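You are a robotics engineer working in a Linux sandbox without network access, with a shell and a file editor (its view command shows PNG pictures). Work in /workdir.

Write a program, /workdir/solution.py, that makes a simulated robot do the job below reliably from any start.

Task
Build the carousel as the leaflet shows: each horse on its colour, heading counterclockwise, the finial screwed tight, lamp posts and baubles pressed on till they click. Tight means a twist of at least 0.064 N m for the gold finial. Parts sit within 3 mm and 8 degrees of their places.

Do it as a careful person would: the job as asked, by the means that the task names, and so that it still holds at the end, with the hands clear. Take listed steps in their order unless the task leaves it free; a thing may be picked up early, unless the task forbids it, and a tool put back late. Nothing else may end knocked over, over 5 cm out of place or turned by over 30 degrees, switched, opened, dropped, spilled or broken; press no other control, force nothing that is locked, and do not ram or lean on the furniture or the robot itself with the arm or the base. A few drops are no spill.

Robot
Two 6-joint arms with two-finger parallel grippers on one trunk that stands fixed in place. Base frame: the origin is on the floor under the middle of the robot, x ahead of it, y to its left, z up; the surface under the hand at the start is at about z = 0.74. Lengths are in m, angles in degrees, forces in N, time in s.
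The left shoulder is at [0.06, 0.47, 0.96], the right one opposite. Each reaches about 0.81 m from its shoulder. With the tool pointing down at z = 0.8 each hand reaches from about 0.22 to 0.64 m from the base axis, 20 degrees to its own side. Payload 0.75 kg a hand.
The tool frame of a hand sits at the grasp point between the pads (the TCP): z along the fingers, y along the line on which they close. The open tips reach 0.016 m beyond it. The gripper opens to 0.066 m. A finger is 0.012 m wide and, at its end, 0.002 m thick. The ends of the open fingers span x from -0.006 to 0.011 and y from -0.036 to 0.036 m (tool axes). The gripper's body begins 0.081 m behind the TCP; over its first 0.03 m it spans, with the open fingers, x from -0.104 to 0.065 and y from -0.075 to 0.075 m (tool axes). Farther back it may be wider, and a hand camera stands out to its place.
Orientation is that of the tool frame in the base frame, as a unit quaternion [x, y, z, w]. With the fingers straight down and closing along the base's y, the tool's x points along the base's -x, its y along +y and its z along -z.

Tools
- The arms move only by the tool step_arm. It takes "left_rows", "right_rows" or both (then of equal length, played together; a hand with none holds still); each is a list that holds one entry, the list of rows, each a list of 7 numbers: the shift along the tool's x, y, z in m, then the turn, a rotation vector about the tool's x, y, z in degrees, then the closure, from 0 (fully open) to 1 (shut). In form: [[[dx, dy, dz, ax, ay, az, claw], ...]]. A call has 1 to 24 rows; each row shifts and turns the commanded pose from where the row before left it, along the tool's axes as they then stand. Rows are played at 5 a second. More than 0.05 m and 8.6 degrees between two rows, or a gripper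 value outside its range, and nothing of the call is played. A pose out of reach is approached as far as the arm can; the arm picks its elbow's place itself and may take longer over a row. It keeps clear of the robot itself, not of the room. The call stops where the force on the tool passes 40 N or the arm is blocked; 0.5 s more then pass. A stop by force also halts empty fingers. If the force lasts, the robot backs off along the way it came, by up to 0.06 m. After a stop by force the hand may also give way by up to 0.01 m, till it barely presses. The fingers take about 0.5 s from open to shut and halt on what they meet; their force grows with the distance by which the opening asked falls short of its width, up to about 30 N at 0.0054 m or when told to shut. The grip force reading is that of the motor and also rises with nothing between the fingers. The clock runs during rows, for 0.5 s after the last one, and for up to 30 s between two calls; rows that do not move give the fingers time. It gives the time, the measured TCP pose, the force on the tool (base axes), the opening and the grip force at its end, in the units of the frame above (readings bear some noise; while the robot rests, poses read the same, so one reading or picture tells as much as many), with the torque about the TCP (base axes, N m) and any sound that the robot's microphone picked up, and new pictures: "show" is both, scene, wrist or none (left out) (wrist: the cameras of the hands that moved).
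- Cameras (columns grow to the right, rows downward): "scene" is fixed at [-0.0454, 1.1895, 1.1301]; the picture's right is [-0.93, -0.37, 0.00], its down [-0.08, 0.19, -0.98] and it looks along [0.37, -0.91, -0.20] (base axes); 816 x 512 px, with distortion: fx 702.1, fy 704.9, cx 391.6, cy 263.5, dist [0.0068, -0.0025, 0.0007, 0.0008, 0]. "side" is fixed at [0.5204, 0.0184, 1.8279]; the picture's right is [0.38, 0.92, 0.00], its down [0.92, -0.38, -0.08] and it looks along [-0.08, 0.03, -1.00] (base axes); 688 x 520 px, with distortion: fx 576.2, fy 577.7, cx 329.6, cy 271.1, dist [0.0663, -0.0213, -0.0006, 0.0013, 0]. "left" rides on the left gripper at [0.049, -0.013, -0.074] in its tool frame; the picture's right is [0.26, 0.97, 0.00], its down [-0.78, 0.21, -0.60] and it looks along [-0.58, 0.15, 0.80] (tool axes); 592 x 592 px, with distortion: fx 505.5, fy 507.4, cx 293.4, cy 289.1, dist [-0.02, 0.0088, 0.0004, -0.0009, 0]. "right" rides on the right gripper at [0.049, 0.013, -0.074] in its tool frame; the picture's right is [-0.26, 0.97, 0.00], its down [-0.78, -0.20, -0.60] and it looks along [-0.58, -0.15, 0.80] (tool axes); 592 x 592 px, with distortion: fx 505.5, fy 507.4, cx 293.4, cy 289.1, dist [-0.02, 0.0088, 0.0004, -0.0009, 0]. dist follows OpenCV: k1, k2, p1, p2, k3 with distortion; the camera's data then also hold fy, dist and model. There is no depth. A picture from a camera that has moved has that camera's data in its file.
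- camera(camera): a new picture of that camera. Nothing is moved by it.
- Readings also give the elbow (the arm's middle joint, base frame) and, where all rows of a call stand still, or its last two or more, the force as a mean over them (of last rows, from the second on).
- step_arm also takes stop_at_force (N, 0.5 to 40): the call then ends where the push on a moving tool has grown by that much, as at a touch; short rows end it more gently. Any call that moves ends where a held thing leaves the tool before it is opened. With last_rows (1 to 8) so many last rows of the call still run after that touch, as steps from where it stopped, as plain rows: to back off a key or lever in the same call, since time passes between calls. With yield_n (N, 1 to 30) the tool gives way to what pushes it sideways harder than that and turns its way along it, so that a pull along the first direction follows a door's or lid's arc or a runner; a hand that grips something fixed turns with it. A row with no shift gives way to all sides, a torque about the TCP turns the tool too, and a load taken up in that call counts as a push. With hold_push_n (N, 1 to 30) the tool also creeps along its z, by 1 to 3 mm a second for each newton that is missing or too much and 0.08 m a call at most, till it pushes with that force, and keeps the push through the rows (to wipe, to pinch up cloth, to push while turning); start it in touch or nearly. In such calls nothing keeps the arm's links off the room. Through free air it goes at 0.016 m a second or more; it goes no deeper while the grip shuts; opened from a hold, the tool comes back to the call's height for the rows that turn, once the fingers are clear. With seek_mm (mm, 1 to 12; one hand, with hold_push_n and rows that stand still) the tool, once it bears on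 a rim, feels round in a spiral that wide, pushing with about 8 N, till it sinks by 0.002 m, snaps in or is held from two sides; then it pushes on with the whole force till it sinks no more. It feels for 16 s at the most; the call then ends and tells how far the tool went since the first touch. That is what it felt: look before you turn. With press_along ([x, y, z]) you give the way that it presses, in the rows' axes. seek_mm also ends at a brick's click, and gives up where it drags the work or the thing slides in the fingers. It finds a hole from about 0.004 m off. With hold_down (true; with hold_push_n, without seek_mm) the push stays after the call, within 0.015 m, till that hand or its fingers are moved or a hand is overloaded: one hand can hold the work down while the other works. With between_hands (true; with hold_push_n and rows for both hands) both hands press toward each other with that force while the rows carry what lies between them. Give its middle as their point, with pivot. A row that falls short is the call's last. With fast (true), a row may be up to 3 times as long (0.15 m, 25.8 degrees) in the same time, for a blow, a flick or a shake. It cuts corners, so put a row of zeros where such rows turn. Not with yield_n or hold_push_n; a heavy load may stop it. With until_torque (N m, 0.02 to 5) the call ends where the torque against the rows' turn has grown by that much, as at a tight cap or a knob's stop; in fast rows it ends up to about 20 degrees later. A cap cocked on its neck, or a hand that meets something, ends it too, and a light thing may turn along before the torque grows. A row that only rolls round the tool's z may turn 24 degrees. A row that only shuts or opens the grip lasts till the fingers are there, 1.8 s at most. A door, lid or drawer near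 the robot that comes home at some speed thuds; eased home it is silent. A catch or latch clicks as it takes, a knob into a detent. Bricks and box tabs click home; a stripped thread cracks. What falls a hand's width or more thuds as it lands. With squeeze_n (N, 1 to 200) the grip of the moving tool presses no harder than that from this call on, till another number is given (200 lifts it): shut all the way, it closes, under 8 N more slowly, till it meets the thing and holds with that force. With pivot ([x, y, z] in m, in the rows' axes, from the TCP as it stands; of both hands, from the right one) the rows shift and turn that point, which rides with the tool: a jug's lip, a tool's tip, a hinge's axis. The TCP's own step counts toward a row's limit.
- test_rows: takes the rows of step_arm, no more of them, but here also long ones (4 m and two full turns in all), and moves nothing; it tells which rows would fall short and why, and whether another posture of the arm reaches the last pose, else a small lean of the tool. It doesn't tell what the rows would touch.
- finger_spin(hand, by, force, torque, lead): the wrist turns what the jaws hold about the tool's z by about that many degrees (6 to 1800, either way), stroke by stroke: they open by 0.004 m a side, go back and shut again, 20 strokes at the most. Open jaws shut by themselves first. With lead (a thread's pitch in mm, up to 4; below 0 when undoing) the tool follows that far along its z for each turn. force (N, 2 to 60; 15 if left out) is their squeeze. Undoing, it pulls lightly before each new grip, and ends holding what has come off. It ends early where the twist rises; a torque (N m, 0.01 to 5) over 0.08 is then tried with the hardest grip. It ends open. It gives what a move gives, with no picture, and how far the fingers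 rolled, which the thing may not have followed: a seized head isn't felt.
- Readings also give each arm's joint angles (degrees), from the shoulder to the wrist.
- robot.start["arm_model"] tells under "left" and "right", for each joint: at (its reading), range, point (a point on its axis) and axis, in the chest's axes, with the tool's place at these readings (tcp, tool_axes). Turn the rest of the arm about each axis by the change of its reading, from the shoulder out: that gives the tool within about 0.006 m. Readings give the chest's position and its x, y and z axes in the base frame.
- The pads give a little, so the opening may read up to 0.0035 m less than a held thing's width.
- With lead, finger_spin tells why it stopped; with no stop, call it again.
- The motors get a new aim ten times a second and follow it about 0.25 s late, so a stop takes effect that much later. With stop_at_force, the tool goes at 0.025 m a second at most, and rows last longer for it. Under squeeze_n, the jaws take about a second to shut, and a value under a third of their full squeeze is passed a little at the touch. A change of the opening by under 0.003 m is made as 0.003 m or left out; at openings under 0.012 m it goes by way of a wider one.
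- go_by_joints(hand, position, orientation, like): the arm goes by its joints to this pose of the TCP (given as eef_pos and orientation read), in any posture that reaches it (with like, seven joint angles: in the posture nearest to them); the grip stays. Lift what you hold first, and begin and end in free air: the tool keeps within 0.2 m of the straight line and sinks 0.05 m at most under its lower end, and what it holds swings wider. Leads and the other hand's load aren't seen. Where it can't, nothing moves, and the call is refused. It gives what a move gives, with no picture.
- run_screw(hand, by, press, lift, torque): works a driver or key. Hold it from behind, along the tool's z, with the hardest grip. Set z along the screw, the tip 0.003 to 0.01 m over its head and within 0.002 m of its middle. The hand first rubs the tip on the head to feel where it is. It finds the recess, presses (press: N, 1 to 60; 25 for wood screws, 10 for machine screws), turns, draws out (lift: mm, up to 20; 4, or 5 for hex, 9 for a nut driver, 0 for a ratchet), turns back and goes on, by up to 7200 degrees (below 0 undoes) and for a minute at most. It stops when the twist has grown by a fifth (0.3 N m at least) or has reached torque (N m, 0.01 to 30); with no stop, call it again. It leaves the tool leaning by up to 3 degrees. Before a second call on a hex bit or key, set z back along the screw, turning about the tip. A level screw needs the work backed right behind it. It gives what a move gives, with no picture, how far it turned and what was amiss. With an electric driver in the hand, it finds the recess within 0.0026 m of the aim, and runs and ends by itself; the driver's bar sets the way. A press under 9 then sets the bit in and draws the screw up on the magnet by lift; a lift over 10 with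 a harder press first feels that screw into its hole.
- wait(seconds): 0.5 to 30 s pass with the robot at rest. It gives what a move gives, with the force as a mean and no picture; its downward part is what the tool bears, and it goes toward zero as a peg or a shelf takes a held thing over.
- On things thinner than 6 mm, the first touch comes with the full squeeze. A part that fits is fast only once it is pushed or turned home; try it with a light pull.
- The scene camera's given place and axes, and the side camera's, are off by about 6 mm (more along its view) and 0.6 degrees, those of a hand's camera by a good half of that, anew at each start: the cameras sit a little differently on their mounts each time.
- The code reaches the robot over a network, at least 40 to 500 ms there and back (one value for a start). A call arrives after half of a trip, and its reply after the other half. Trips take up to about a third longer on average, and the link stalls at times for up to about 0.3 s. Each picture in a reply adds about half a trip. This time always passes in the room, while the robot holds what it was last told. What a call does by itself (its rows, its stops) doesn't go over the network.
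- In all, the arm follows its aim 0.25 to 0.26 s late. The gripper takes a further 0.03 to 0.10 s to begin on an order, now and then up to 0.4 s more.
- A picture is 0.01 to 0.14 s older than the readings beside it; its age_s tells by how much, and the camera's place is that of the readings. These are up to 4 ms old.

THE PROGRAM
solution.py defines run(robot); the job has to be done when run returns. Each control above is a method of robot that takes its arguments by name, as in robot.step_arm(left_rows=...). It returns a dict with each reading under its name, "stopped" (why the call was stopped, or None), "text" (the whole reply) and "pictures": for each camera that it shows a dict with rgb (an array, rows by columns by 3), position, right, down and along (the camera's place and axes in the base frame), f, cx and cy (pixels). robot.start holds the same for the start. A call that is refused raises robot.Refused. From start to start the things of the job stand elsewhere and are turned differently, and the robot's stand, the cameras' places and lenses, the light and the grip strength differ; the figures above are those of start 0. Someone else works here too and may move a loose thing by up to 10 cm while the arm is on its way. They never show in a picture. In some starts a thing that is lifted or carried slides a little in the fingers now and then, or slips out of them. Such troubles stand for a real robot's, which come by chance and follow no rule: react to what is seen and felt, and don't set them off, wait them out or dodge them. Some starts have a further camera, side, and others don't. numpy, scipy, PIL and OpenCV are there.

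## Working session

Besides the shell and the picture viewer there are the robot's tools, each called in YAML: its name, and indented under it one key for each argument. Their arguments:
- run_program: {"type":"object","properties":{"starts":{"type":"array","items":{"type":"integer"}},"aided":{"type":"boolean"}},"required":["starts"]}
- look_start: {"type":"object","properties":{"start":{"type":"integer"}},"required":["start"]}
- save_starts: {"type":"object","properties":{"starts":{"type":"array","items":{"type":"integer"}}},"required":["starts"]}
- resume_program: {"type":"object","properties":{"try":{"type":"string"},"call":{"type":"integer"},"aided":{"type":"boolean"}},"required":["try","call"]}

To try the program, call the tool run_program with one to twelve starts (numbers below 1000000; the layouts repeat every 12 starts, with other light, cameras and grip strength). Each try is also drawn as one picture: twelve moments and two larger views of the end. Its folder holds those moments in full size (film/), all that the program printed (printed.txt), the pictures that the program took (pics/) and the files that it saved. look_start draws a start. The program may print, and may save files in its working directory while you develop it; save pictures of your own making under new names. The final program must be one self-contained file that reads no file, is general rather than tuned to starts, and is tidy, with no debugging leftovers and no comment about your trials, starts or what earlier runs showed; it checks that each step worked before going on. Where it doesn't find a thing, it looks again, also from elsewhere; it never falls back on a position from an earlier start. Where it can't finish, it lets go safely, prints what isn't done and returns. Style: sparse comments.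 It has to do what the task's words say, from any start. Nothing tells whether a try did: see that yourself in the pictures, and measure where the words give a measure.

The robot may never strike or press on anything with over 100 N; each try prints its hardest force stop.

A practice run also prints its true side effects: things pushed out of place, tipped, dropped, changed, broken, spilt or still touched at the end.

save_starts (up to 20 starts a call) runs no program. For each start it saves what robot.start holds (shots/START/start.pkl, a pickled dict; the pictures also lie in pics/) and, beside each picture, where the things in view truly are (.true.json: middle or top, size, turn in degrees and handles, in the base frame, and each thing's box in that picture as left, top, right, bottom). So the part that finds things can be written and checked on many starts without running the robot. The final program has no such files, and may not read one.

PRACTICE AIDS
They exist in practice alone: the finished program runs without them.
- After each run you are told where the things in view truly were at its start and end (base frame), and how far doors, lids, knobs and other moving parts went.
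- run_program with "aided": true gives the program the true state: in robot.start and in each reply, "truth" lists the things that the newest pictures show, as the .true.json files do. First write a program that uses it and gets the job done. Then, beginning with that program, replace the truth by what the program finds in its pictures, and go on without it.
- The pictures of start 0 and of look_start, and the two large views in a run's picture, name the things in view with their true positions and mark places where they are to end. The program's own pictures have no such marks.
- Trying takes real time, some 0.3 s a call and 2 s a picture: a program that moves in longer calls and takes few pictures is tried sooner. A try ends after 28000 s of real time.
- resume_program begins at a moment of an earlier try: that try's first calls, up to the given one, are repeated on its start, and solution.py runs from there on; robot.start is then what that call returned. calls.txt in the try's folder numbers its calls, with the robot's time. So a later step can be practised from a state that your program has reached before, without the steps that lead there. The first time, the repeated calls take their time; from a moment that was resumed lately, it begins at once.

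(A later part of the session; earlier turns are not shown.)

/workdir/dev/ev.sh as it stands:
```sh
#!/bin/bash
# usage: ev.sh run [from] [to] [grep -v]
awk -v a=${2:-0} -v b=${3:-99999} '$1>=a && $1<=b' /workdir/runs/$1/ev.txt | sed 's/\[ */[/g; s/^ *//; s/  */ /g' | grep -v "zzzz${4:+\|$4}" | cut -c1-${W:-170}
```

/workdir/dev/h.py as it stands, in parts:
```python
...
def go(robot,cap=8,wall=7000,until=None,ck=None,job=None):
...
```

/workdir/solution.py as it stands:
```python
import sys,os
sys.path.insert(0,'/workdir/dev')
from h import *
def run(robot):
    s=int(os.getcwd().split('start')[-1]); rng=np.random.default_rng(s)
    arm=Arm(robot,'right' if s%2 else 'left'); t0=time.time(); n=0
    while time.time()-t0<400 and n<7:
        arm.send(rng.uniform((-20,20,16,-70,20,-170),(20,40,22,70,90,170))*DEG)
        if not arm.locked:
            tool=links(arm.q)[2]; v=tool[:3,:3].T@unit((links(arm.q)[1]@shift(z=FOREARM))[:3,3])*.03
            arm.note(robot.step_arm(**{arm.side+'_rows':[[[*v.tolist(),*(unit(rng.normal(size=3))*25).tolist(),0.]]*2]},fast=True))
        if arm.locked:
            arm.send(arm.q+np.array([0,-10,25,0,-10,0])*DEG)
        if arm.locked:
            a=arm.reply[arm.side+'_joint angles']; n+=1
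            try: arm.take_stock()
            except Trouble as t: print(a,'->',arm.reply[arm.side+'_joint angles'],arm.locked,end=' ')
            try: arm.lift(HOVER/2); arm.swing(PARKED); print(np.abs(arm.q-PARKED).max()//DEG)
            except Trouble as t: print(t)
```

run_program:
  starts: [136,137]
  aided: true

```text
start 136: the program ran to its end; ended at 244 s after 137 calls; force stops 0; side effects: none; picture: runs/036_start136/film.png
truly, at the start (base frame, m): pink horse middle [0.403, -0.268, 0.784], turned 68.0 degrees; teal horse middle [0.465, -0.145, 0.789], turned -90.0 degrees; purple horse middle [0.53, -0.145, 0.789], turned -90.0 degrees; white horse middle [0.53, -0.23, 0.789], turned -90.0 degrees; lower column middle [0.329, -0.373, 0.765], turned -146.0 degrees; upper column middle [0.341, -0.063, 0.792], turned 151.0 degrees; striped canopy middle [0.51, 0.18, 0.775], turned -90.0 degrees; lamp post middle [0.656, -0.185, 0.753], turned -60.0 degrees; lamp post middle [0.625, -0.068, 0.759], turned -22.0 degrees; lamp post middle [0.64, -0.222, 0.759], turned -74.0 degrees; lamp post middle [0.615, -0.302, 0.759], turned -3.0 degrees; gold finial middle [0.475, 0.308, 0.764], turned -32.0 degrees; purple bauble middle [0.611, 0.281, 0.76], turned 17.0 degrees; purple bauble middle [0.564, 0.297, 0.76], turned 66.0 degrees; purple bauble middle [0.682, 0.232, 0.748], turned 82.0 degrees; purple bauble middle [0.637, 0.094, 0.76], turned -37.0 degrees
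truly, at the end (base frame, m): pink horse middle [0.403, -0.268, 0.784], turned 68.0 degrees; teal horse middle [0.465, -0.145, 0.789], turned -90.0 degrees; purple horse middle [0.53, -0.145, 0.789], turned -90.0 degrees; white horse middle [0.53, -0.23, 0.789], turned -90.0 degrees; lower column middle [0.329, -0.373, 0.765], turned -146.0 degrees; upper column middle [0.341, -0.063, 0.792], turned 151.0 degrees; striped canopy middle [0.51, 0.18, 0.775], turned -90.0 degrees; lamp post middle [0.656, -0.185, 0.753], turned -60.0 degrees; lamp post middle [0.625, -0.068, 0.759], turned -22.0 degrees; lamp post middle [0.64, -0.222, 0.759], turned -74.0 degrees; lamp post middle [0.615, -0.302, 0.759], turned -3.0 degrees; gold finial middle [0.475, 0.308, 0.764], turned -32.0 degrees; purple bauble middle [0.611, 0.281, 0.76], turned 17.0 degrees; purple bauble middle [0.564, 0.297, 0.76], turned 66.0 degrees; purple bauble middle [0.682, 0.232, 0.748], turned 82.0 degrees; purple bauble middle [0.637, 0.094, 0.76], turned -37.0 degrees
[5.6, 48.6, 0.0, 2.1, 60.1, 94.4, -59.0] -> [5.5, 20.9, 0.0, 50.4, -0.2, 125.5, -67.2] False 0.0
[-8.1, 39.9, 0.0, 2.2, 17.5, 48.5, 123.5] -> [-8.1, 20.6, 0.0, 50.1, 0.2, 125.6, 119.4] False 0.0
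[19.3, 37.9, 0.0, 2.1, -41.2, 73.2, 29.2] -> [19.2, 20.6, 0.0, 50.6, 0.0, 125.4, 36.2] False 0.0
[5.7, 46.4, 0.0, 2.2, 51.1, 79.2, -67.3] -> [5.6, 20.9, 0.0, 50.1, -0.1, 125.6, -74.7] False 0.0
[-9.0, 43.9, 0.0, 2.2, -55.9, 61.7, 36.0] -> [-9.1, 21.2, 0.0, 50.1, 0.0, 125.7, 45.2] False 0.0
[3.6, 48.1, 0.0, 2.2, -8.4, 80.5, 141.5] -> [3.5, 20.5, 0.0, 50.3, 0.1, 125.5, 142.9] False 0.0
[2.9, 39.7, 0.0, 2.2, 32.2, 42.5, -41.5] -> [2.8, 20.6, 0.0, 50.2, -0.2, 125.6, -50.1] False 0.0

start 137: the program ran to its end; ended at 250 s after 175 calls; force stops 0; side effects: none; picture: runs/036_start137/film.png
truly, at the start (base frame, m): pink horse middle [0.465, -0.23, 0.789], turned -90.0 degrees; teal horse middle [0.357, 0.0, 0.784], turned 0.0 degrees; purple horse middle [0.402, -0.081, 0.784], turned -87.0 degrees; white horse middle [0.53, -0.23, 0.789], turned -90.0 degrees; lower column middle [0.414, -0.408, 0.765], turned 160.0 degrees; upper column middle [0.342, -0.184, 0.757], turned 81.0 degrees; striped canopy middle [0.422, 0.226, 0.775], turned 16.0 degrees; lamp post middle [0.566, -0.174, 0.759], turned 9.0 degrees; lamp post middle [0.662, -0.084, 0.747], turned 0.0 degrees; lamp post middle [0.667, -0.178, 0.747], turned -28.0 degrees; lamp post middle [0.59, -0.267, 0.759], turned -14.0 degrees; gold finial middle [0.511, 0.344, 0.749], turned -162.0 degrees; purple bauble middle [0.601, 0.297, 0.76], turned 120.0 degrees; purple bauble middle [0.626, 0.233, 0.76], turned -10.0 degrees; purple bauble middle [0.631, 0.013, 0.76], turned -102.0 degrees; purple bauble middle [0.671, 0.133, 0.748], turned 112.0 degrees
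truly, at the end (base frame, m): pink horse middle [0.465, -0.23, 0.789], turned -90.0 degrees; teal horse middle [0.357, 0.0, 0.784], turned 0.0 degrees; purple horse middle [0.402, -0.081, 0.784], turned -87.0 degrees; white horse middle [0.53, -0.23, 0.789], turned -90.0 degrees; lower column middle [0.414, -0.408, 0.765], turned 160.0 degrees; upper column middle [0.342, -0.184, 0.757], turned 81.0 degrees; striped canopy middle [0.422, 0.226, 0.775], turned 16.0 degrees; lamp post middle [0.566, -0.174, 0.759], turned 9.0 degrees; lamp post middle [0.662, -0.084, 0.747], turned 0.0 degrees; lamp post middle [0.667, -0.178, 0.747], turned -28.0 degrees; lamp post middle [0.59, -0.267, 0.759], turned -14.0 degrees; gold finial middle [0.511, 0.344, 0.749], turned -162.0 degrees; purple bauble middle [0.601, 0.297, 0.76], turned 120.0 degrees; purple bauble middle [0.626, 0.233, 0.76], turned -10.0 degrees; purple bauble middle [0.631, 0.013, 0.76], turned -102.0 degrees; purple bauble middle [0.671, 0.133, 0.748], turned 112.0 degrees
[-5.2, 35.5, 0.0, 2.1, 11.8, 40.8, 169.7] -> [-5.3, 21.2, 0.0, 50.1, 0.0, 125.6, 166.0] False 0.0
[-9.4, 40.8, 0.0, 2.1, 20.8, 94.2, -152.4] -> [-9.4, 21.5, 0.0, 50.3, 0.1, 125.6, -155.4] False 0.0
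[-11.8, 38.0, 0.0, 2.2, -18.1, 73.4, -160.2] -> [-11.9, 21.2, 0.0, 50.0, 0.0, 125.6, -157.3] False 0.0
[0.5, 42.9, 0.0, 2.2, 36.5, 48.0, -100.3] -> [0.5, 21.2, 0.0, 50.1, -0.1, 125.7, -108.6] False 0.0
[1.1, 35.5, 0.0, 2.1, 55.3, 64.2, 59.4] -> [1.0, 21.1, 0.0, 50.1, 0.1, 125.7, 50.5] False 0.0
[5.6, 49.8, 0.0, 2.2, -32.0, 95.4, 144.8] -> [5.6, 21.1, 0.0, 50.3, 0.1, 125.5, 149.8] False 0.0
[-0.2, 39.5, 0.0, 2.1, 42.3, 66.9, 17.8] -> [-0.2, 21.2, 0.0, 50.2, 0.1, 125.7, 10.7] False 0.0
```

```bash
cd /workdir; W=200 bash dev/ev.sh 033_start143 100 135; grep -h TROUBLE runs/033_*/ev.txt | grep -v "useful grip\|cannot follow" | sed 's/.*TROUBLE //; s/\(left\|right\) //; s/\(purple\|white\|pink\|teal\) //' | sort | uniq -c | sort -rn | head -30 | cut -c1-170
```

```text
105 t246 TROUBLE the bauble is not where it was @ build persist find sight
105 t246 seek -> missing 
105 t246 make_way ck=246.2
105 t246 move_aside bauble(85.5,-47.8,-29.4)
105 t246 grasp bauble (85.5,-47.8,-29.4) r az 40 lean 20 roll 18 camunder op37
108 t257 sight -> (85.8,-47.7,-30.0) [true-(-0.0,0.6,0.0) tilt86 yaw110 vs tilt85 yaw113]
114 t269 feel_hold -> op12.9 [true-(0.8,0.7,-0.0) tilt79 yaw77 vs tilt49 yaw41]
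114 t269 set_aside right
114 t269 put_down (-228.0,82.0,-50.0) tilt0 ()
119 t280 TROUBLE the bauble slipped out of the hand @ move_aside set_aside put_down land play take_stock
119 t280 recover 
120 t281 STOPPED lift/n3 stopped in row 1 (right hand): the held thing left the tool; the commanded pose is now the measured one
120 t281 TROUBLE the right arm was stopped @ build persist recover lift play take_stock
120 t281 recover 
121 t282 find bauble
128 t296 TROUBLE the bauble is not where it was @ build persist find sight
128 t296 seek -> missing 
128 t296 make_way ck=296.0
128 t296 open_up bauble(113.9,37.2,-30.1)
128 t296 rake bauble(113.9,37.2,-30.1)
128 t296 grasp pinkH (-59.9,-225.3,-0.9) r az 149 lean 46 roll 0 camover op15
131 t313 sight -> (-59.8,-225.6,-0.8) [true-(-0.2,0.3,-0.2) tilt0 yaw-90 vs tilt0 yaw-90]
      7 no hand gets at the finial @ persist step set_in choose open_up rake
      5 the arm finds no free way @ view_of watch move_to_best move travel cross
      3 the horse does not sit well @ build persist step
      3 the finial is not where it was @ build persist find sight
      3 the bauble is not where it was @ build persist find sight
      3 the arm finds no free way @ fetch grasp park move travel cross
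      2 the lamp post is not where it was @ persist step set_in fetch grasp sight
      2 the lamp post is not where it was @ build persist find sight
      2 the hand falls short @ persist step set_in fetch grasp confirm
      1 the lower column slipped out of the hand @ set_in fetch grasp lift play take_stock
      1 the lower column cannot be brought to its place in this grip @ build persist step set_in enter approach
      1 the horse is not where it was @ persist step set_in fetch grasp sight
      1 the horse is not where it was @ make_way open_up rake fetch grasp sight
      1 the horse is not where it was @ build persist find sight
      1 the hand falls short @ step set_in enter peck poise confirm
      1 the hand falls short @ make_way open_up rake push poise confirm
      1 the hand falls short @ build persist make_way move_aside grasp confirm
      1 the finial slipped out of the hand @ move travel cross swing_far swing take_stock
      1 the finial is not where it was @ step set_in fetch set_aside find sight
      1 the finial is not where it was @ persist step set_in fetch grasp sight
      1 the finial does not go in @ build persist step set_in enter
      1 the bauble slipped out of the hand @ move_aside set_aside put_down land play take_stock
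      1 the bauble slipped out of the hand @ make_way move_aside grasp lift play take_stock
      1 the bauble is not where it was @ build persist make_way move_aside grasp sight
      1 the arm was stopped @ set_aside put_down poise land play take_stock
      1 the arm was stopped @ build persist recover lift play take_stock
      1 the arm finds no free way @ line_up watch move_to_best move travel cross
      1 no finial is to be found @ build persist step set_in choose
```

```bash
cd /workdir; cat > dev/stub_full.py <<'E'
import sys,os
sys.path.insert(0,'/workdir/dev')
from h import *
def run(robot):
    go(robot,cap=20,wall=9000)
E
cp dev/stub_full.py solution.py; rm -rf src_bak15; cp -r src src_bak15; cd dev; timeout 400 python3 dry.py 4 2>&1 | tail -4 | cut -c1-200
```

```text
4 done 16 cpu 66 sim 1132 calls 657 ba:l31 _ ba:l35 _ lapo:r0 _ lapo:l49 =39 lapo:r14 _ lapo:r36 =54 lapo:r29 =62 lapo:r29 ? ->(-178,-153) lapo:r36 =54 puho:r15 v puho:r40 =40 whho:r39 =40 teho:r24 =2
```

run_program:
  starts: [144,145,146,147,148,149,150,151,152,153,154,155]
  aided: true

```text
start 144: the program ran to its end; ended at 1734 s after 888 calls; force stops 0; side effects: horse teal is still touched; picture: runs/037_start144/film.png
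truly, at the start (base frame, m): pink horse middle [0.371, -0.019, 0.784], turned 127.0 degrees; teal horse middle [0.383, 0.048, 0.784], turned -172.0 degrees; purple horse middle [0.53, -0.045, 0.789], turned -90.0 degrees; white horse middle [0.31, -0.138, 0.784], turned 173.0 degrees; lower column middle [0.474, -0.33, 0.765], turned -93.0 degrees; upper column middle [0.53, -0.195, 0.797], turned -90.0 degrees; striped canopy middle [0.39, 0.314, 0.772], turned -11.0 degrees; lamp post middle [0.653, -0.068, 0.753], turned -6.0 degrees; lamp post middle [0.578, -0.094, 0.759], turned -20.0 degrees; lamp post middle [0.605, 0.199, 0.759], turned -74.0 degrees; lamp post middle [0.578, -0.155, 0.759], turned 57.0 degrees; gold finial middle [0.404, 0.19, 0.752], turned 78.0 degrees; purple bauble middle [0.572, 0.396, 0.76], turned 142.0 degrees; purple bauble middle [0.627, 0.343, 0.763], turned -90.0 degrees; purple bauble middle [0.629, 0.073, 0.76], turned -143.0 degrees; purple bauble middle [0.666, 0.113, 0.748], turned -91.0 degrees
truly, at the end (base frame, m): pink horse middle [0.368, 0.137, 0.784], turned 5.0 degrees; teal horse middle [0.386, 0.074, 0.751], turned 129.0 degrees; purple horse middle [0.573, 0.104, 0.824], turned 90.0 degrees; white horse middle [0.521, 0.148, 0.824], turned -180.0 degrees; lower column middle [0.474, -0.33, 0.765], turned -93.0 degrees; upper column middle [0.53, -0.195, 0.797], turned -90.0 degrees; striped canopy middle [0.39, 0.314, 0.772], turned -11.0 degrees; lamp post middle [0.478, 0.052, 0.813], turned 18.0 degrees; lamp post middle [0.478, 0.146, 0.813], turned -155.0 degrees; lamp post middle [0.572, 0.053, 0.813], turned 66.0 degrees; lamp post middle [0.572, 0.147, 0.813], turned 116.0 degrees; gold finial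 middle [0.404, 0.19, 0.752], turned 78.0 degrees; purple bauble middle [0.572, 0.396, 0.76], turned 142.0 degrees; purple bauble middle [0.627, 0.343, 0.763], turned -90.0 degrees; purple bauble middle [0.527, 0.337, 0.763], turned 109.0 degrees; purple bauble middle [0.525, 0.488, 0.748], turned -70.0 degrees
done 6 t1734 END the right hand falls short

start 145: the program ran to its end; ended at 2351 s after 1142 calls; force stops 0; side effects: none; picture: runs/037_start145/film.png
truly, at the start (base frame, m): pink horse middle [0.318, -0.239, 0.784], turned -108.0 degrees; teal horse middle [0.355, -0.107, 0.784], turned 8.0 degrees; purple horse middle [0.53, -0.245, 0.789], turned -90.0 degrees; white horse middle [0.325, -0.159, 0.784], turned -109.0 degrees; lower column middle [0.462, -0.452, 0.765], turned -54.0 degrees; upper column middle [0.355, -0.412, 0.757], turned -67.0 degrees; striped canopy middle [0.427, 0.092, 0.775], turned 3.0 degrees; lamp post middle [0.629, -0.318, 0.759], turned -18.0 degrees; lamp post middle [0.676, -0.306, 0.747], turned 38.0 degrees; lamp post middle [0.642, -0.192, 0.759], turned 58.0 degrees; lamp post middle [0.606, -0.402, 0.759], turned -65.0 degrees; gold finial middle [0.498, 0.212, 0.764], turned -125.0 degrees; purple bauble middle [0.565, 0.167, 0.76], turned 21.0 degrees; purple bauble middle [0.629, 0.172, 0.76], turned 72.0 degrees; purple bauble middle [0.638, -0.081, 0.76], turned -20.0 degrees; purple bauble middle [0.602, 0.09, 0.76], turned -58.0 degrees
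truly, at the end (base frame, m): pink horse middle [0.477, -0.104, 0.824], turned -90.0 degrees; teal horse middle [0.53, -0.148, 0.824], turned 0.0 degrees; purple horse middle [0.574, -0.095, 0.824], turned 90.0 degrees; white horse middle [0.522, -0.052, 0.824], turned 180.0 degrees; lower column middle [0.526, -0.1, 0.805], turned -90.0 degrees; upper column middle [0.526, -0.099, 0.872], turned 90.0 degrees; striped canopy middle [0.526, -0.099, 0.893], turned 2.0 degrees; lamp post middle [0.573, -0.053, 0.813], turned -64.0 degrees; lamp post middle [0.479, -0.053, 0.813], turned 142.0 degrees; lamp post middle [0.479, -0.147, 0.813], turned 168.0 degrees; lamp post middle [0.573, -0.147, 0.813], turned -117.0 degrees; gold finial middle [0.526, -0.099, 0.933], turned 54.0 degrees; purple bauble middle [0.58, -0.097, 0.902], turned 112.0 degrees; purple bauble middle [0.525, -0.045, 0.902], turned 107.0 degrees; purple bauble middle [0.528, -0.153, 0.902], turned -8.0 degrees; purple bauble middle [0.472, -0.101, 0.902], turned 108.0 degrees
done 16 t2351 ok

start 146: the program ran to its end; ended at 2114 s after 1346 calls; force stops 0; side effects: none; picture: runs/037_start146/film.png
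truly, at the start (base frame, m): pink horse middle [0.345, -0.15, 0.784], turned 109.0 degrees; teal horse middle [0.322, -0.049, 0.784], turned -11.0 degrees; purple horse middle [0.358, 0.06, 0.784], turned 22.0 degrees; white horse middle [0.38, 0.003, 0.784], turned -103.0 degrees; lower column middle [0.37, -0.184, 0.757], turned 96.0 degrees; upper column middle [0.53, -0.195, 0.797], turned -90.0 degrees; striped canopy middle [0.51, 0.28, 0.775], turned -90.0 degrees; lamp post middle [0.644, 0.205, 0.759], turned -1.0 degrees; lamp post middle [0.62, -0.033, 0.759], turned -63.0 degrees; lamp post middle [0.558, -0.124, 0.759], turned 64.0 degrees; lamp post middle [0.655, -0.138, 0.753], turned -15.0 degrees; gold finial middle [0.389, 0.24, 0.752], turned -166.0 degrees; purple bauble middle [0.6, 0.386, 0.76], turned -147.0 degrees; purple bauble middle [0.627, 0.343, 0.763], turned -90.0 degrees; purple bauble middle [0.649, 0.311, 0.76], turned -89.0 degrees; purple bauble middle [0.627, 0.239, 0.763], turned -90.0 degrees
truly, at the end (base frame, m): pink horse middle [0.477, 0.096, 0.824], turned -89.0 degrees; teal horse middle [0.529, 0.052, 0.824], turned -1.0 degrees; purple horse middle [0.573, 0.104, 0.824], turned 90.0 degrees; white horse middle [0.521, 0.147, 0.824], turned 179.0 degrees; lower column middle [0.525, 0.099, 0.805], turned -91.0 degrees; upper column middle [0.524, 0.099, 0.872], turned -1.0 degrees; striped canopy middle [0.525, 0.099, 0.893], turned 88.0 degrees; lamp post middle [0.479, 0.147, 0.813], turned -157.0 degrees; lamp post middle [0.572, 0.052, 0.813], turned -107.0 degrees; lamp post middle [0.573, 0.146, 0.813], turned 91.0 degrees; lamp post middle [0.478, 0.053, 0.813], turned 91.0 degrees; gold finial middle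 [0.524, 0.099, 0.933], turned 90.0 degrees; purple bauble middle [0.579, 0.097, 0.902], turned 86.0 degrees; purple bauble middle [0.523, 0.045, 0.902], turned -88.0 degrees; purple bauble middle [0.526, 0.153, 0.902], turned 46.0 degrees; purple bauble middle [0.471, 0.1, 0.902], turned 156.0 degrees
done 16 t2114 ok

start 147: the program ran to its end; ended at 2063 s after 1240 calls; force stops 0; side effects: none; picture: runs/037_start147/film.png
truly, at the start (base frame, m): pink horse middle [0.465, -0.33, 0.789], turned -90.0 degrees; teal horse middle [0.367, -0.179, 0.784], turned -165.0 degrees; purple horse middle [0.357, -0.128, 0.784], turned -171.0 degrees; white horse middle [0.53, -0.33, 0.789], turned -90.0 degrees; lower column middle [0.448, -0.455, 0.765], turned 107.0 degrees; upper column middle [0.329, -0.313, 0.792], turned -138.0 degrees; striped canopy middle [0.468, 0.081, 0.775], turned 105.0 degrees; lamp post middle [0.664, -0.267, 0.747], turned -12.0 degrees; lamp post middle [0.636, -0.108, 0.759], turned 29.0 degrees; lamp post middle [0.642, -0.144, 0.757], turned 25.0 degrees; lamp post middle [0.653, -0.39, 0.755], turned -14.0 degrees; gold finial middle [0.536, 0.221, 0.764], turned -2.0 degrees; purple bauble middle [0.569, 0.195, 0.76], turned -167.0 degrees; purple bauble middle [0.627, 0.184, 0.76], turned -134.0 degrees; purple bauble middle [0.593, 0.114, 0.76], turned -75.0 degrees; purple bauble middle [0.59, -0.201, 0.76], turned -106.0 degrees
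truly, at the end (base frame, m): pink horse middle [0.477, -0.104, 0.824], turned -90.0 degrees; teal horse middle [0.53, -0.148, 0.824], turned -1.0 degrees; purple horse middle [0.573, -0.095, 0.824], turned 90.0 degrees; white horse middle [0.52, -0.052, 0.824], turned -180.0 degrees; lower column middle [0.525, -0.1, 0.805], turned 90.0 degrees; upper column middle [0.526, -0.099, 0.872], turned 90.0 degrees; striped canopy middle [0.526, -0.099, 0.893], turned 91.0 degrees; lamp post middle [0.478, -0.147, 0.813], turned -156.0 degrees; lamp post middle [0.478, -0.053, 0.813], turned 75.0 degrees; lamp post middle [0.572, -0.053, 0.813], turned 172.0 degrees; lamp post middle [0.572, -0.147, 0.813], turned 138.0 degrees; gold finial middle [0.526, -0.099, 0.933], turned 0.0 degrees; purple bauble middle [0.527, -0.153, 0.902], turned -126.0 degrees; purple bauble middle [0.472, -0.1, 0.902], turned 145.0 degrees; purple bauble middle [0.58, -0.098, 0.902], turned 9.0 degrees; purple bauble middle [0.525, -0.045, 0.902], turned -88.0 degrees
done 16 t2063 ok

start 148: the program ran to its end; ended at 1873 s after 1146 calls; force stops 0; side effects: none; picture: runs/037_start148/film.png
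truly, at the start (base frame, m): pink horse middle [0.403, -0.268, 0.784], turned 68.0 degrees; teal horse middle [0.465, -0.145, 0.789], turned -90.0 degrees; purple horse middle [0.53, -0.145, 0.789], turned -90.0 degrees; white horse middle [0.53, -0.23, 0.789], turned -90.0 degrees; lower column middle [0.329, -0.373, 0.765], turned -146.0 degrees; upper column middle [0.341, -0.063, 0.792], turned 151.0 degrees; striped canopy middle [0.51, 0.18, 0.775], turned -90.0 degrees; lamp post middle [0.656, -0.185, 0.753], turned -60.0 degrees; lamp post middle [0.625, -0.068, 0.759], turned -22.0 degrees; lamp post middle [0.64, -0.222, 0.759], turned -74.0 degrees; lamp post middle [0.615, -0.302, 0.759], turned -3.0 degrees; gold finial middle [0.475, 0.308, 0.764], turned -32.0 degrees; purple bauble middle [0.611, 0.281, 0.76], turned 17.0 degrees; purple bauble middle [0.564, 0.297, 0.76], turned 66.0 degrees; purple bauble middle [0.682, 0.232, 0.748], turned 82.0 degrees; purple bauble middle [0.637, 0.094, 0.76], turned -37.0 degrees
truly, at the end (base frame, m): pink horse middle [0.477, -0.003, 0.824], turned -91.0 degrees; teal horse middle [0.53, -0.048, 0.824], turned -1.0 degrees; purple horse middle [0.573, 0.005, 0.824], turned 90.0 degrees; white horse middle [0.522, 0.049, 0.824], turned 179.0 degrees; lower column middle [0.525, 0.0, 0.805], turned 89.0 degrees; upper column middle [0.526, 0.0, 0.872], turned 179.0 degrees; striped canopy middle [0.525, 0.0, 0.893], turned 179.0 degrees; lamp post middle [0.479, 0.048, 0.813], turned -127.0 degrees; lamp post middle [0.478, -0.046, 0.813], turned 109.0 degrees; lamp post middle [0.572, -0.047, 0.813], turned -145.0 degrees; lamp post middle [0.573, 0.047, 0.813], turned 109.0 degrees; gold finial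 middle [0.526, 0.0, 0.933], turned 45.0 degrees; purple bauble middle [0.526, 0.054, 0.902], turned 101.0 degrees; purple bauble middle [0.471, 0.0, 0.902], turned 89.0 degrees; purple bauble middle [0.524, -0.054, 0.902], turned -91.0 degrees; purple bauble middle [0.579, -0.001, 0.902], turned 93.0 degrees
done 16 t1873 ok

start 149: the program ran to its end; ended at 2642 s after 1380 calls; force stops 0; side effects: none; picture: runs/037_start149/film.png
truly, at the start (base frame, m): pink horse middle [0.465, -0.23, 0.789], turned -90.0 degrees; teal horse middle [0.357, 0.0, 0.784], turned 0.0 degrees; purple horse middle [0.402, -0.081, 0.784], turned -87.0 degrees; white horse middle [0.53, -0.23, 0.789], turned -90.0 degrees; lower column middle [0.414, -0.408, 0.765], turned 160.0 degrees; upper column middle [0.342, -0.184, 0.757], turned 81.0 degrees; striped canopy middle [0.422, 0.226, 0.775], turned 16.0 degrees; lamp post middle [0.566, -0.174, 0.759], turned 9.0 degrees; lamp post middle [0.662, -0.084, 0.747], turned 0.0 degrees; lamp post middle [0.667, -0.178, 0.747], turned -28.0 degrees; lamp post middle [0.59, -0.267, 0.759], turned -14.0 degrees; gold finial middle [0.511, 0.344, 0.749], turned -162.0 degrees; purple bauble middle [0.601, 0.297, 0.76], turned 120.0 degrees; purple bauble middle [0.626, 0.233, 0.76], turned -10.0 degrees; purple bauble middle [0.631, 0.013, 0.76], turned -102.0 degrees; purple bauble middle [0.671, 0.133, 0.748], turned 112.0 degrees
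truly, at the end (base frame, m): pink horse middle [0.477, -0.008, 0.824], turned -90.0 degrees; teal horse middle [0.529, -0.048, 0.824], turned 0.0 degrees; purple horse middle [0.573, 0.004, 0.824], turned 90.0 degrees; white horse middle [0.521, 0.047, 0.824], turned -180.0 degrees; lower column middle [0.525, 0.0, 0.805], turned 90.0 degrees; upper column middle [0.525, -0.001, 0.872], turned -90.0 degrees; striped canopy middle [0.525, -0.001, 0.893], turned -180.0 degrees; lamp post middle [0.478, 0.047, 0.813], turned -105.0 degrees; lamp post middle [0.478, -0.047, 0.813], turned -10.0 degrees; lamp post middle [0.572, 0.047, 0.813], turned 97.0 degrees; lamp post middle [0.572, -0.047, 0.813], turned -129.0 degrees; gold finial middle [0.525, 0.0, 0.933], turned 121.0 degrees; purple bauble middle [0.579, 0.0, 0.902], turned -64.0 degrees; purple bauble middle [0.524, 0.053, 0.902], turned 88.0 degrees; purple bauble middle [0.471, -0.001, 0.902], turned 75.0 degrees; purple bauble middle [0.525, -0.055, 0.902], turned 173.0 degrees
done 16 t2642 ok

start 150: the program ran to its end; ended at 2330 s after 1346 calls; force stops 0; side effects: none; picture: runs/037_start150/film.png
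truly, at the start (base frame, m): pink horse middle [0.357, -0.256, 0.784], turned -129.0 degrees; teal horse middle [0.353, -0.022, 0.784], turned 3.0 degrees; purple horse middle [0.405, -0.149, 0.784], turned -46.0 degrees; white horse middle [0.343, -0.086, 0.784], turned -165.0 degrees; lower column middle [0.451, -0.403, 0.765], turned 129.0 degrees; upper column middle [0.53, -0.295, 0.797], turned -90.0 degrees; striped canopy middle [0.396, 0.218, 0.772], turned -94.0 degrees; lamp post middle [0.644, 0.066, 0.759], turned -47.0 degrees; lamp post middle [0.592, -0.216, 0.759], turned -76.0 degrees; lamp post middle [0.559, -0.217, 0.759], turned -43.0 degrees; lamp post middle [0.635, -0.3, 0.759], turned -29.0 degrees; gold finial middle [0.509, 0.359, 0.752], turned -173.0 degrees; purple bauble middle [0.627, 0.295, 0.763], turned -90.0 degrees; purple bauble middle [0.591, 0.278, 0.76], turned -4.0 degrees; purple bauble middle [0.662, 0.105, 0.748], turned 35.0 degrees; purple bauble middle [0.623, -0.149, 0.76], turned 114.0 degrees
truly, at the end (base frame, m): pink horse middle [0.477, -0.004, 0.824], turned -90.0 degrees; teal horse middle [0.53, -0.049, 0.824], turned 0.0 degrees; purple horse middle [0.574, 0.004, 0.824], turned 90.0 degrees; white horse middle [0.521, 0.048, 0.824], turned 178.0 degrees; lower column middle [0.526, 0.0, 0.805], turned -180.0 degrees; upper column middle [0.525, 0.0, 0.872], turned 1.0 degrees; striped canopy middle [0.525, 0.0, 0.893], turned -1.0 degrees; lamp post middle [0.572, -0.048, 0.813], turned -33.0 degrees; lamp post middle [0.479, 0.047, 0.813], turned -175.0 degrees; lamp post middle [0.573, 0.046, 0.813], turned 108.0 degrees; lamp post middle [0.478, -0.047, 0.813], turned 147.0 degrees; gold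 finial middle [0.525, 0.0, 0.933], turned -2.0 degrees; purple bauble middle [0.525, 0.054, 0.902], turned -132.0 degrees; purple bauble middle [0.524, -0.054, 0.902], turned 169.0 degrees; purple bauble middle [0.471, 0.001, 0.902], turned 160.0 degrees; purple bauble middle [0.579, 0.0, 0.902], turned -163.0 degrees
done 16 t2330 ok

start 151: the program ran to its end; ended at 2059 s after 1077 calls; force stops 0; side effects: none; picture: runs/037_start151/film.png
truly, at the start (base frame, m): pink horse middle [0.411, -0.026, 0.784], turned 45.0 degrees; teal horse middle [0.412, 0.04, 0.784], turned 43.0 degrees; purple horse middle [0.406, -0.172, 0.784], turned -7.0 degrees; white horse middle [0.403, -0.133, 0.784], turned -170.0 degrees; lower column middle [0.47, -0.279, 0.765], turned 88.0 degrees; upper column middle [0.53, -0.195, 0.797], turned -90.0 degrees; striped canopy middle [0.447, 0.307, 0.775], turned 107.0 degrees; lamp post middle [0.601, -0.048, 0.759], turned -144.0 degrees; lamp post middle [0.565, -0.089, 0.759], turned -65.0 degrees; lamp post middle [0.622, -0.085, 0.759], turned -26.0 degrees; lamp post middle [0.634, -0.186, 0.759], turned 68.0 degrees; gold finial middle [0.552, 0.473, 0.749], turned 177.0 degrees; purple bauble middle [0.598, 0.362, 0.76], turned -37.0 degrees; purple bauble middle [0.583, 0.398, 0.76], turned -165.0 degrees; purple bauble middle [0.637, -0.044, 0.76], turned 77.0 degrees; purple bauble middle [0.571, 0.288, 0.76], turned -107.0 degrees
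truly, at the end (base frame, m): pink horse middle [0.477, 0.096, 0.824], turned -91.0 degrees; teal horse middle [0.529, 0.052, 0.824], turned -1.0 degrees; purple horse middle [0.573, 0.104, 0.824], turned 90.0 degrees; white horse middle [0.521, 0.148, 0.824], turned -180.0 degrees; lower column middle [0.525, 0.1, 0.805], turned -1.0 degrees; upper column middle [0.525, 0.1, 0.872], turned -2.0 degrees; striped canopy middle [0.526, 0.1, 0.893], turned -90.0 degrees; lamp post middle [0.478, 0.053, 0.813], turned 117.0 degrees; lamp post middle [0.572, 0.147, 0.813], turned 64.0 degrees; lamp post middle [0.572, 0.053, 0.813], turned -125.0 degrees; lamp post middle [0.478, 0.147, 0.813], turned -136.0 degrees; gold finial middle [0.525, 0.1, 0.933], turned -113.0 degrees; purple bauble middle [0.472, 0.099, 0.902], turned -155.0 degrees; purple bauble middle [0.525, 0.154, 0.902], turned 57.0 degrees; purple bauble middle [0.58, 0.1, 0.902], turned -173.0 degrees; purple bauble middle [0.526, 0.046, 0.902], turned 161.0 degrees
done 16 t2059 ok

start 152: the program ran to its end; ended at 2258 s after 1335 calls; force stops 0; side effects: none; picture: runs/037_start152/film.png
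truly, at the start (base frame, m): pink horse middle [0.333, -0.226, 0.784], turned 164.0 degrees; teal horse middle [0.346, -0.063, 0.784], turned -31.0 degrees; purple horse middle [0.292, -0.125, 0.784], turned 37.0 degrees; white horse middle [0.53, -0.23, 0.789], turned -90.0 degrees; lower column middle [0.401, -0.328, 0.765], turned 119.0 degrees; upper column middle [0.53, -0.295, 0.797], turned -90.0 degrees; striped canopy middle [0.51, 0.18, 0.775], turned -90.0 degrees; lamp post middle [0.557, -0.162, 0.759], turned 9.0 degrees; lamp post middle [0.663, -0.085, 0.753], turned 29.0 degrees; lamp post middle [0.635, -0.199, 0.759], turned 4.0 degrees; lamp post middle [0.573, -0.277, 0.759], turned 59.0 degrees; gold finial middle [0.51, 0.295, 0.769], turned -90.0 degrees; purple bauble middle [0.593, 0.289, 0.76], turned 138.0 degrees; purple bauble middle [0.659, 0.24, 0.751], turned 18.0 degrees; purple bauble middle [0.662, 0.075, 0.748], turned 81.0 degrees; purple bauble middle [0.575, -0.11, 0.76], turned 162.0 degrees
truly, at the end (base frame, m): pink horse middle [0.478, -0.004, 0.824], turned -90.0 degrees; teal horse middle [0.53, -0.048, 0.824], turned 0.0 degrees; purple horse middle [0.574, 0.005, 0.824], turned 89.0 degrees; white horse middle [0.521, 0.049, 0.824], turned 179.0 degrees; lower column middle [0.526, 0.001, 0.805], turned -92.0 degrees; upper column middle [0.526, 0.001, 0.872], turned -4.0 degrees; striped canopy middle [0.526, 0.001, 0.893], turned -2.0 degrees; lamp post middle [0.572, -0.047, 0.813], turned -108.0 degrees; lamp post middle [0.479, 0.048, 0.813], turned -145.0 degrees; lamp post middle [0.478, -0.046, 0.813], turned 166.0 degrees; lamp post middle [0.573, 0.047, 0.813], turned -171.0 degrees; gold finial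 middle [0.526, 0.001, 0.933], turned 118.0 degrees; purple bauble middle [0.58, -0.001, 0.902], turned -130.0 degrees; purple bauble middle [0.524, -0.053, 0.902], turned -180.0 degrees; purple bauble middle [0.527, 0.055, 0.902], turned 89.0 degrees; purple bauble middle [0.472, 0.003, 0.902], turned 65.0 degrees
done 16 t2258 ok

start 153: the program ran to its end; ended at 2164 s after 1246 calls; force stops 0; side effects: none; picture: runs/037_start153/film.png
truly, at the start (base frame, m): pink horse middle [0.386, -0.015, 0.784], turned 70.0 degrees; teal horse middle [0.465, -0.145, 0.789], turned -90.0 degrees; purple horse middle [0.342, -0.16, 0.784], turned 114.0 degrees; white horse middle [0.53, -0.23, 0.789], turned -90.0 degrees; lower column middle [0.431, -0.381, 0.757], turned -5.0 degrees; upper column middle [0.53, -0.295, 0.797], turned -90.0 degrees; striped canopy middle [0.406, 0.203, 0.773], turned 93.0 degrees; lamp post middle [0.577, 0.113, 0.759], turned 35.0 degrees; lamp post middle [0.555, -0.183, 0.759], turned 83.0 degrees; lamp post middle [0.651, -0.153, 0.755], turned 6.0 degrees; lamp post middle [0.558, -0.255, 0.759], turned -55.0 degrees; gold finial middle [0.41, 0.088, 0.749], turned 105.0 degrees; purple bauble middle [0.584, 0.232, 0.76], turned -172.0 degrees; purple bauble middle [0.634, 0.276, 0.76], turned -100.0 degrees; purple bauble middle [0.642, 0.027, 0.76], turned -60.0 degrees; purple bauble middle [0.585, -0.125, 0.76], turned 156.0 degrees
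truly, at the end (base frame, m): pink horse middle [0.478, -0.004, 0.824], turned -90.0 degrees; teal horse middle [0.529, -0.048, 0.824], turned 0.0 degrees; purple horse middle [0.574, 0.005, 0.824], turned 90.0 degrees; white horse middle [0.521, 0.048, 0.824], turned -180.0 degrees; lower column middle [0.525, 0.0, 0.805], turned 89.0 degrees; upper column middle [0.526, 0.0, 0.872], turned -3.0 degrees; striped canopy middle [0.526, -0.001, 0.893], turned -2.0 degrees; lamp post middle [0.572, -0.047, 0.813], turned 117.0 degrees; lamp post middle [0.478, 0.047, 0.813], turned 59.0 degrees; lamp post middle [0.572, 0.047, 0.813], turned -164.0 degrees; lamp post middle [0.478, -0.047, 0.813], turned 107.0 degrees; gold finial middle [0.526, 0.0, 0.933], turned -9.0 degrees; purple bauble middle [0.472, 0.001, 0.902], turned 171.0 degrees; purple bauble middle [0.527, 0.053, 0.902], turned 90.0 degrees; purple bauble middle [0.524, -0.055, 0.902], turned 169.0 degrees; purple bauble middle [0.58, -0.002, 0.902], turned -150.0 degrees
done 16 t2164 ok

start 154: the program ran to its end; ended at 2577 s after 1348 calls; force stops 0; side effects: none; picture: runs/037_start154/film.png
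truly, at the start (base frame, m): pink horse middle [0.465, -0.33, 0.789], turned -90.0 degrees; teal horse middle [0.353, -0.358, 0.784], turned -132.0 degrees; purple horse middle [0.53, -0.245, 0.789], turned -90.0 degrees; white horse middle [0.409, -0.142, 0.784], turned -89.0 degrees; lower column middle [0.335, -0.426, 0.765], turned 145.0 degrees; upper column middle [0.33, -0.144, 0.792], turned -158.0 degrees; striped canopy middle [0.51, 0.08, 0.775], turned -90.0 degrees; lamp post middle [0.645, -0.139, 0.759], turned -38.0 degrees; lamp post middle [0.635, -0.051, 0.759], turned 67.0 degrees; lamp post middle [0.597, -0.205, 0.759], turned -11.0 degrees; lamp post middle [0.625, -0.373, 0.759], turned -20.0 degrees; gold finial middle [0.462, 0.202, 0.764], turned 78.0 degrees; purple bauble middle [0.598, 0.19, 0.76], turned -122.0 degrees; purple bauble middle [0.612, 0.152, 0.76], turned -23.0 degrees; purple bauble middle [0.677, 0.144, 0.748], turned -25.0 degrees; purple bauble middle [0.674, -0.213, 0.748], turned 178.0 degrees
truly, at the end (base frame, m): pink horse middle [0.478, -0.104, 0.824], turned -90.0 degrees; teal horse middle [0.53, -0.147, 0.824], turned 0.0 degrees; purple horse middle [0.574, -0.095, 0.824], turned 90.0 degrees; white horse middle [0.522, -0.052, 0.824], turned 180.0 degrees; lower column middle [0.526, -0.1, 0.805], turned 0.0 degrees; upper column middle [0.526, -0.1, 0.872], turned 0.0 degrees; striped canopy middle [0.525, -0.1, 0.893], turned -90.0 degrees; lamp post middle [0.573, -0.053, 0.813], turned -166.0 degrees; lamp post middle [0.479, -0.052, 0.813], turned -165.0 degrees; lamp post middle [0.478, -0.146, 0.813], turned -102.0 degrees; lamp post middle [0.572, -0.147, 0.813], turned 143.0 degrees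; gold finial middle [0.526, -0.1, 0.933], turned 5.0 degrees; purple bauble middle [0.525, -0.046, 0.902], turned 99.0 degrees; purple bauble middle [0.471, -0.1, 0.902], turned -90.0 degrees; purple bauble middle [0.525, -0.154, 0.902], turned -4.0 degrees; purple bauble middle [0.579, -0.1, 0.902], turned 119.0 degrees
done 16 t2577 ok

start 155: the program ran to its end; ended at 1809 s after 1102 calls; force stops 0; side effects: none; picture: runs/037_start155/film.png
truly, at the start (base frame, m): pink horse middle [0.465, -0.33, 0.789], turned -90.0 degrees; teal horse middle [0.405, -0.218, 0.784], turned -37.0 degrees; purple horse middle [0.365, -0.373, 0.784], turned -63.0 degrees; white horse middle [0.53, -0.33, 0.789], turned -90.0 degrees; lower column middle [0.472, -0.478, 0.765], turned -68.0 degrees; upper column middle [0.338, -0.098, 0.757], turned -109.0 degrees; striped canopy middle [0.51, 0.08, 0.775], turned -90.0 degrees; lamp post middle [0.571, -0.21, 0.759], turned -52.0 degrees; lamp post middle [0.569, -0.243, 0.759], turned 79.0 degrees; lamp post middle [0.612, -0.221, 0.759], turned 12.0 degrees; lamp post middle [0.608, -0.394, 0.759], turned -60.0 degrees; gold finial middle [0.547, 0.258, 0.757], turned 91.0 degrees; purple bauble middle [0.606, 0.209, 0.76], turned -130.0 degrees; purple bauble middle [0.612, 0.151, 0.76], turned -35.0 degrees; purple bauble middle [0.639, -0.063, 0.76], turned -92.0 degrees; purple bauble middle [0.641, -0.14, 0.76], turned 56.0 degrees
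truly, at the end (base frame, m): pink horse middle [0.478, -0.104, 0.824], turned -90.0 degrees; teal horse middle [0.531, -0.147, 0.824], turned -1.0 degrees; purple horse middle [0.575, -0.095, 0.824], turned 90.0 degrees; white horse middle [0.522, -0.051, 0.824], turned 178.0 degrees; lower column middle [0.527, -0.099, 0.805], turned 180.0 degrees; upper column middle [0.527, -0.099, 0.872], turned 90.0 degrees; striped canopy middle [0.527, -0.099, 0.893], turned -89.0 degrees; lamp post middle [0.573, -0.146, 0.813], turned -71.0 degrees; lamp post middle [0.574, -0.052, 0.813], turned 157.0 degrees; lamp post middle [0.48, -0.052, 0.813], turned 161.0 degrees; lamp post middle [0.479, -0.146, 0.813], turned 153.0 degrees; gold finial middle [0.527, -0.099, 0.933], turned -30.0 degrees; purple bauble middle [0.473, -0.1, 0.902], turned 98.0 degrees; purple bauble middle [0.528, -0.153, 0.902], turned 155.0 degrees; purple bauble middle [0.581, -0.098, 0.902], turned -96.0 degrees; purple bauble middle [0.527, -0.045, 0.902], turned 147.0 degrees
done 16 t1809 ok
```

```bash
cd /workdir; grep -n "step 6" runs/037_start144/ev.txt | head -1; W=165 bash dev/ev.sh 037_start144 520 900 'recover\|find \|seek' | grep -A70 -m1 "step 6" | head -64
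```

```text
145: 590 t1153 step 6 tealH ck=1152.9 cpu107 wall1465 mem483
590 t1153 step 6 tealH ck=1152.9 cpu107 wall1465 mem483
590 t1153 grasp tealH (-199.3,-18.4,-6.0) l az 7 lean 24 roll 0 camover op15
594 t1164 TROUBLE the teal horse is not where it was @ persist step set_in fetch grasp sight
601 t1175 step 6 tealH ck=1175.2 cpu111 wall1490 mem483
601 t1175 open_up tealH(-128.8,-32.7,-40.2)
601 t1175 move_aside pinkH(-150.9,-122.4,-6.1)
601 t1175 grasp pinkH (-150.9,-122.4,-6.1) l az -45 lean 14 roll 0 camunder op15
603 t1181 sight -> (-150.5,-122.6,-5.6) [true-(-0.6,-0.2,-0.4) tilt0 yaw127 vs tilt0 yaw127]
608 t1191 set_aside left
608 t1191 put_down (-225.0,-47.0,-50.0) tilt0 ()
610 t1195 feel_hold -> op2.9 [true-(-0.5,0.2,-1.0) tilt1 yaw2 vs tilt1 yaw1]
616 t1207 open_up tealH(-128.8,-32.7,-40.2)
616 t1207 move_aside pinkH(-224.8,-47.0,-6.0)
616 t1207 grasp pinkH (-224.8,-47.0,-6.0) l az 180 lean 0 roll 0 camover op15
619 t1215 sight -> (-224.1,-48.0,-5.4) [true-(-0.6,-0.0,-0.6) tilt0 yaw0 vs tilt0 yaw0]
624 t1225 set_aside left
624 t1225 put_down (-225.0,-47.0,-50.0) tilt0 ()
626 t1227 feel_hold -> op2.6 [true-(-0.5,0.1,-1.9) tilt0 yaw0 vs tilt0 yaw0]
632 t1239 open_up tealH(-128.8,-32.7,-40.2)
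632 t1239 move_aside pinkH(-224.8,-47.0,-6.0)
632 t1239 grasp pinkH (-224.8,-47.0,-6.0) l az 180 lean 0 roll 0 camover op15
635 t1245 sight -> (-223.0,-47.5,-5.1) [true-(-0.7,-0.5,-1.0) tilt0 yaw0 vs tilt0 yaw0]
640 t1255 set_aside left
640 t1255 put_down (-225.0,-47.0,-50.0) tilt0 ()
642 t1257 feel_hold -> op2.6 [true-(-0.6,0.2,-1.7) tilt0 yaw0 vs tilt0 yaw0]
647 t1267 open_up tealH(-128.8,-32.7,-40.2)
647 t1267 move_aside pinkH(-224.8,-47.0,-6.0)
647 t1267 grasp pinkH (-224.8,-47.0,-6.0) l az 180 lean 0 roll 0 camover op15
650 t1273 sight -> (-222.0,-47.7,-5.2) [true-(-0.8,-0.2,-0.9) tilt1 yaw0 vs tilt0 yaw0]
655 t1283 set_aside left
655 t1283 put_down (-225.0,-47.0,-50.0) tilt0 ()
657 t1286 feel_hold -> op2.6 [true-(0.0,-0.2,-1.7) tilt0 yaw0 vs tilt0 yaw0]
662 t1295 TROUBLE no hand gets at the teal horse @ build persist step set_in choose
663 t1296 step 6 tealH ck=1296.3 cpu120 wall1611 mem483
663 t1296 open_up tealH(-128.8,-32.7,-40.2)
663 t1296 move_aside pinkH(-224.8,-47.0,-6.0)
663 t1296 grasp pinkH (-224.8,-47.0,-6.0) l az 180 lean 0 roll 0 camover op15
666 t1302 sight -> (-223.0,-48.0,-5.1) [true-(-0.8,-1.0,-0.9) tilt0 yaw0 vs tilt0 yaw0]
671 t1312 set_aside left
671 t1312 put_down (-225.0,-47.0,-50.0) tilt0 ()
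673 t1314 feel_hold -> op2.6 [true-(-0.2,-0.4,-1.2) tilt0 yaw0 vs tilt0 yaw0]
678 t1324 open_up tealH(-128.8,-32.7,-40.2)
678 t1324 move_aside pinkH(-224.8,-47.0,-6.0)
678 t1324 grasp pinkH (-224.8,-47.0,-6.0) l az 180 lean 0 roll 0 camover op15
681 t1329 sight -> (-223.5,-48.1,-5.1) [true-(-0.3,0.1,-0.9) tilt0 yaw0 vs tilt0 yaw0]
686 t1339 set_aside left
686 t1339 put_down (-226.5,-53.0,-50.0) tilt0 ()
688 t1342 feel_hold -> op2.6 [true-(-0.8,0.1,-1.2) tilt0 yaw1 vs tilt0 yaw1]
693 t1351 open_up tealH(-128.8,-32.7,-40.2)
693 t1351 move_aside pinkH(-226.2,-53.0,-6.0)
693 t1351 grasp pinkH (-226.2,-53.0,-6.0) l az 180 lean 0 roll 0 camover op15
696 t1357 sight -> (-223.1,-55.6,-5.4) [true-(-0.7,-0.4,-0.6) tilt0 yaw0 vs tilt0 yaw0]
701 t1367 set_aside left
701 t1367 put_down (-211.5,-9.5,-50.0) tilt0 ()
703 t1370 feel_hold -> op2.6 [true-(0.2,-0.7,-1.1) tilt0 yaw0 vs tilt0 yaw0]
708 t1379 open_up tealH(-128.8,-32.7,-40.2)
708 t1379 move_aside pinkH(-211.2,-9.5,-6.0)
708 t1379 grasp pinkH (-211.2,-9.5,-6.0) l az 180 lean 0 roll 0 camover op15
711 t1384 sight -> (-211.1,-10.0,-5.3) [true-(-0.6,0.0,-0.8) tilt0 yaw0 vs tilt0 yaw0]
716 t1395 set_aside left
716 t1395 put_down (-201.0,14.5,-50.0) tilt0 ()
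718 t1397 feel_hold -> op2.6 [true-(-0.6,-0.3,-0.7) tilt1 yaw0 vs tilt1 yaw0]
724 t1409 TROUBLE no hand gets at the teal horse @ build persist step set_in choose
725 t1410 step 6 tealH ck=1410.2 cpu129 wall1719 mem483
```

```bash
cd /workdir/dev; cat t77.py; python3 t77.py 037_start149 | cut -c1-200 | tail -30
```

```text
"""t77 run : history of the fitted horses' truth"""
from an import *
for run in sys.argv[1:]:
    L=light(run); b=builder(run); last={}
    for n,l in enumerate(L):
        r=l[2]
        if r and r.get('truth') and r.get('pictures'):
            for t in r['truth']:
                c=np.array(t['centre'])-b.O
                if 'horse' in t['name'] and norm(c[:2])<.06 and c[2]<.036:
                    k=(t['tilt']>2,)
                    if t['name'] in last and last[t['name']][0]!=k or t['name'] not in last and k[0]: print(run,n,t['name'],mm(c),t['tilt'],t['yaw'],'prev',last.get(t['name']))
                    last[t['name']]=k,n
037_start149 1335 purple horse (48.0,7.0,34.0) 5 90.0 prev ((False,), 1319)
037_start149 1356 pink horse (-48.0,-8.0,34.0) 4 -90.0 prev ((False,), 1338)
037_start149 1356 purple horse (48.0,4.0,34.0) 0 90.0 prev ((True,), 1338)
```

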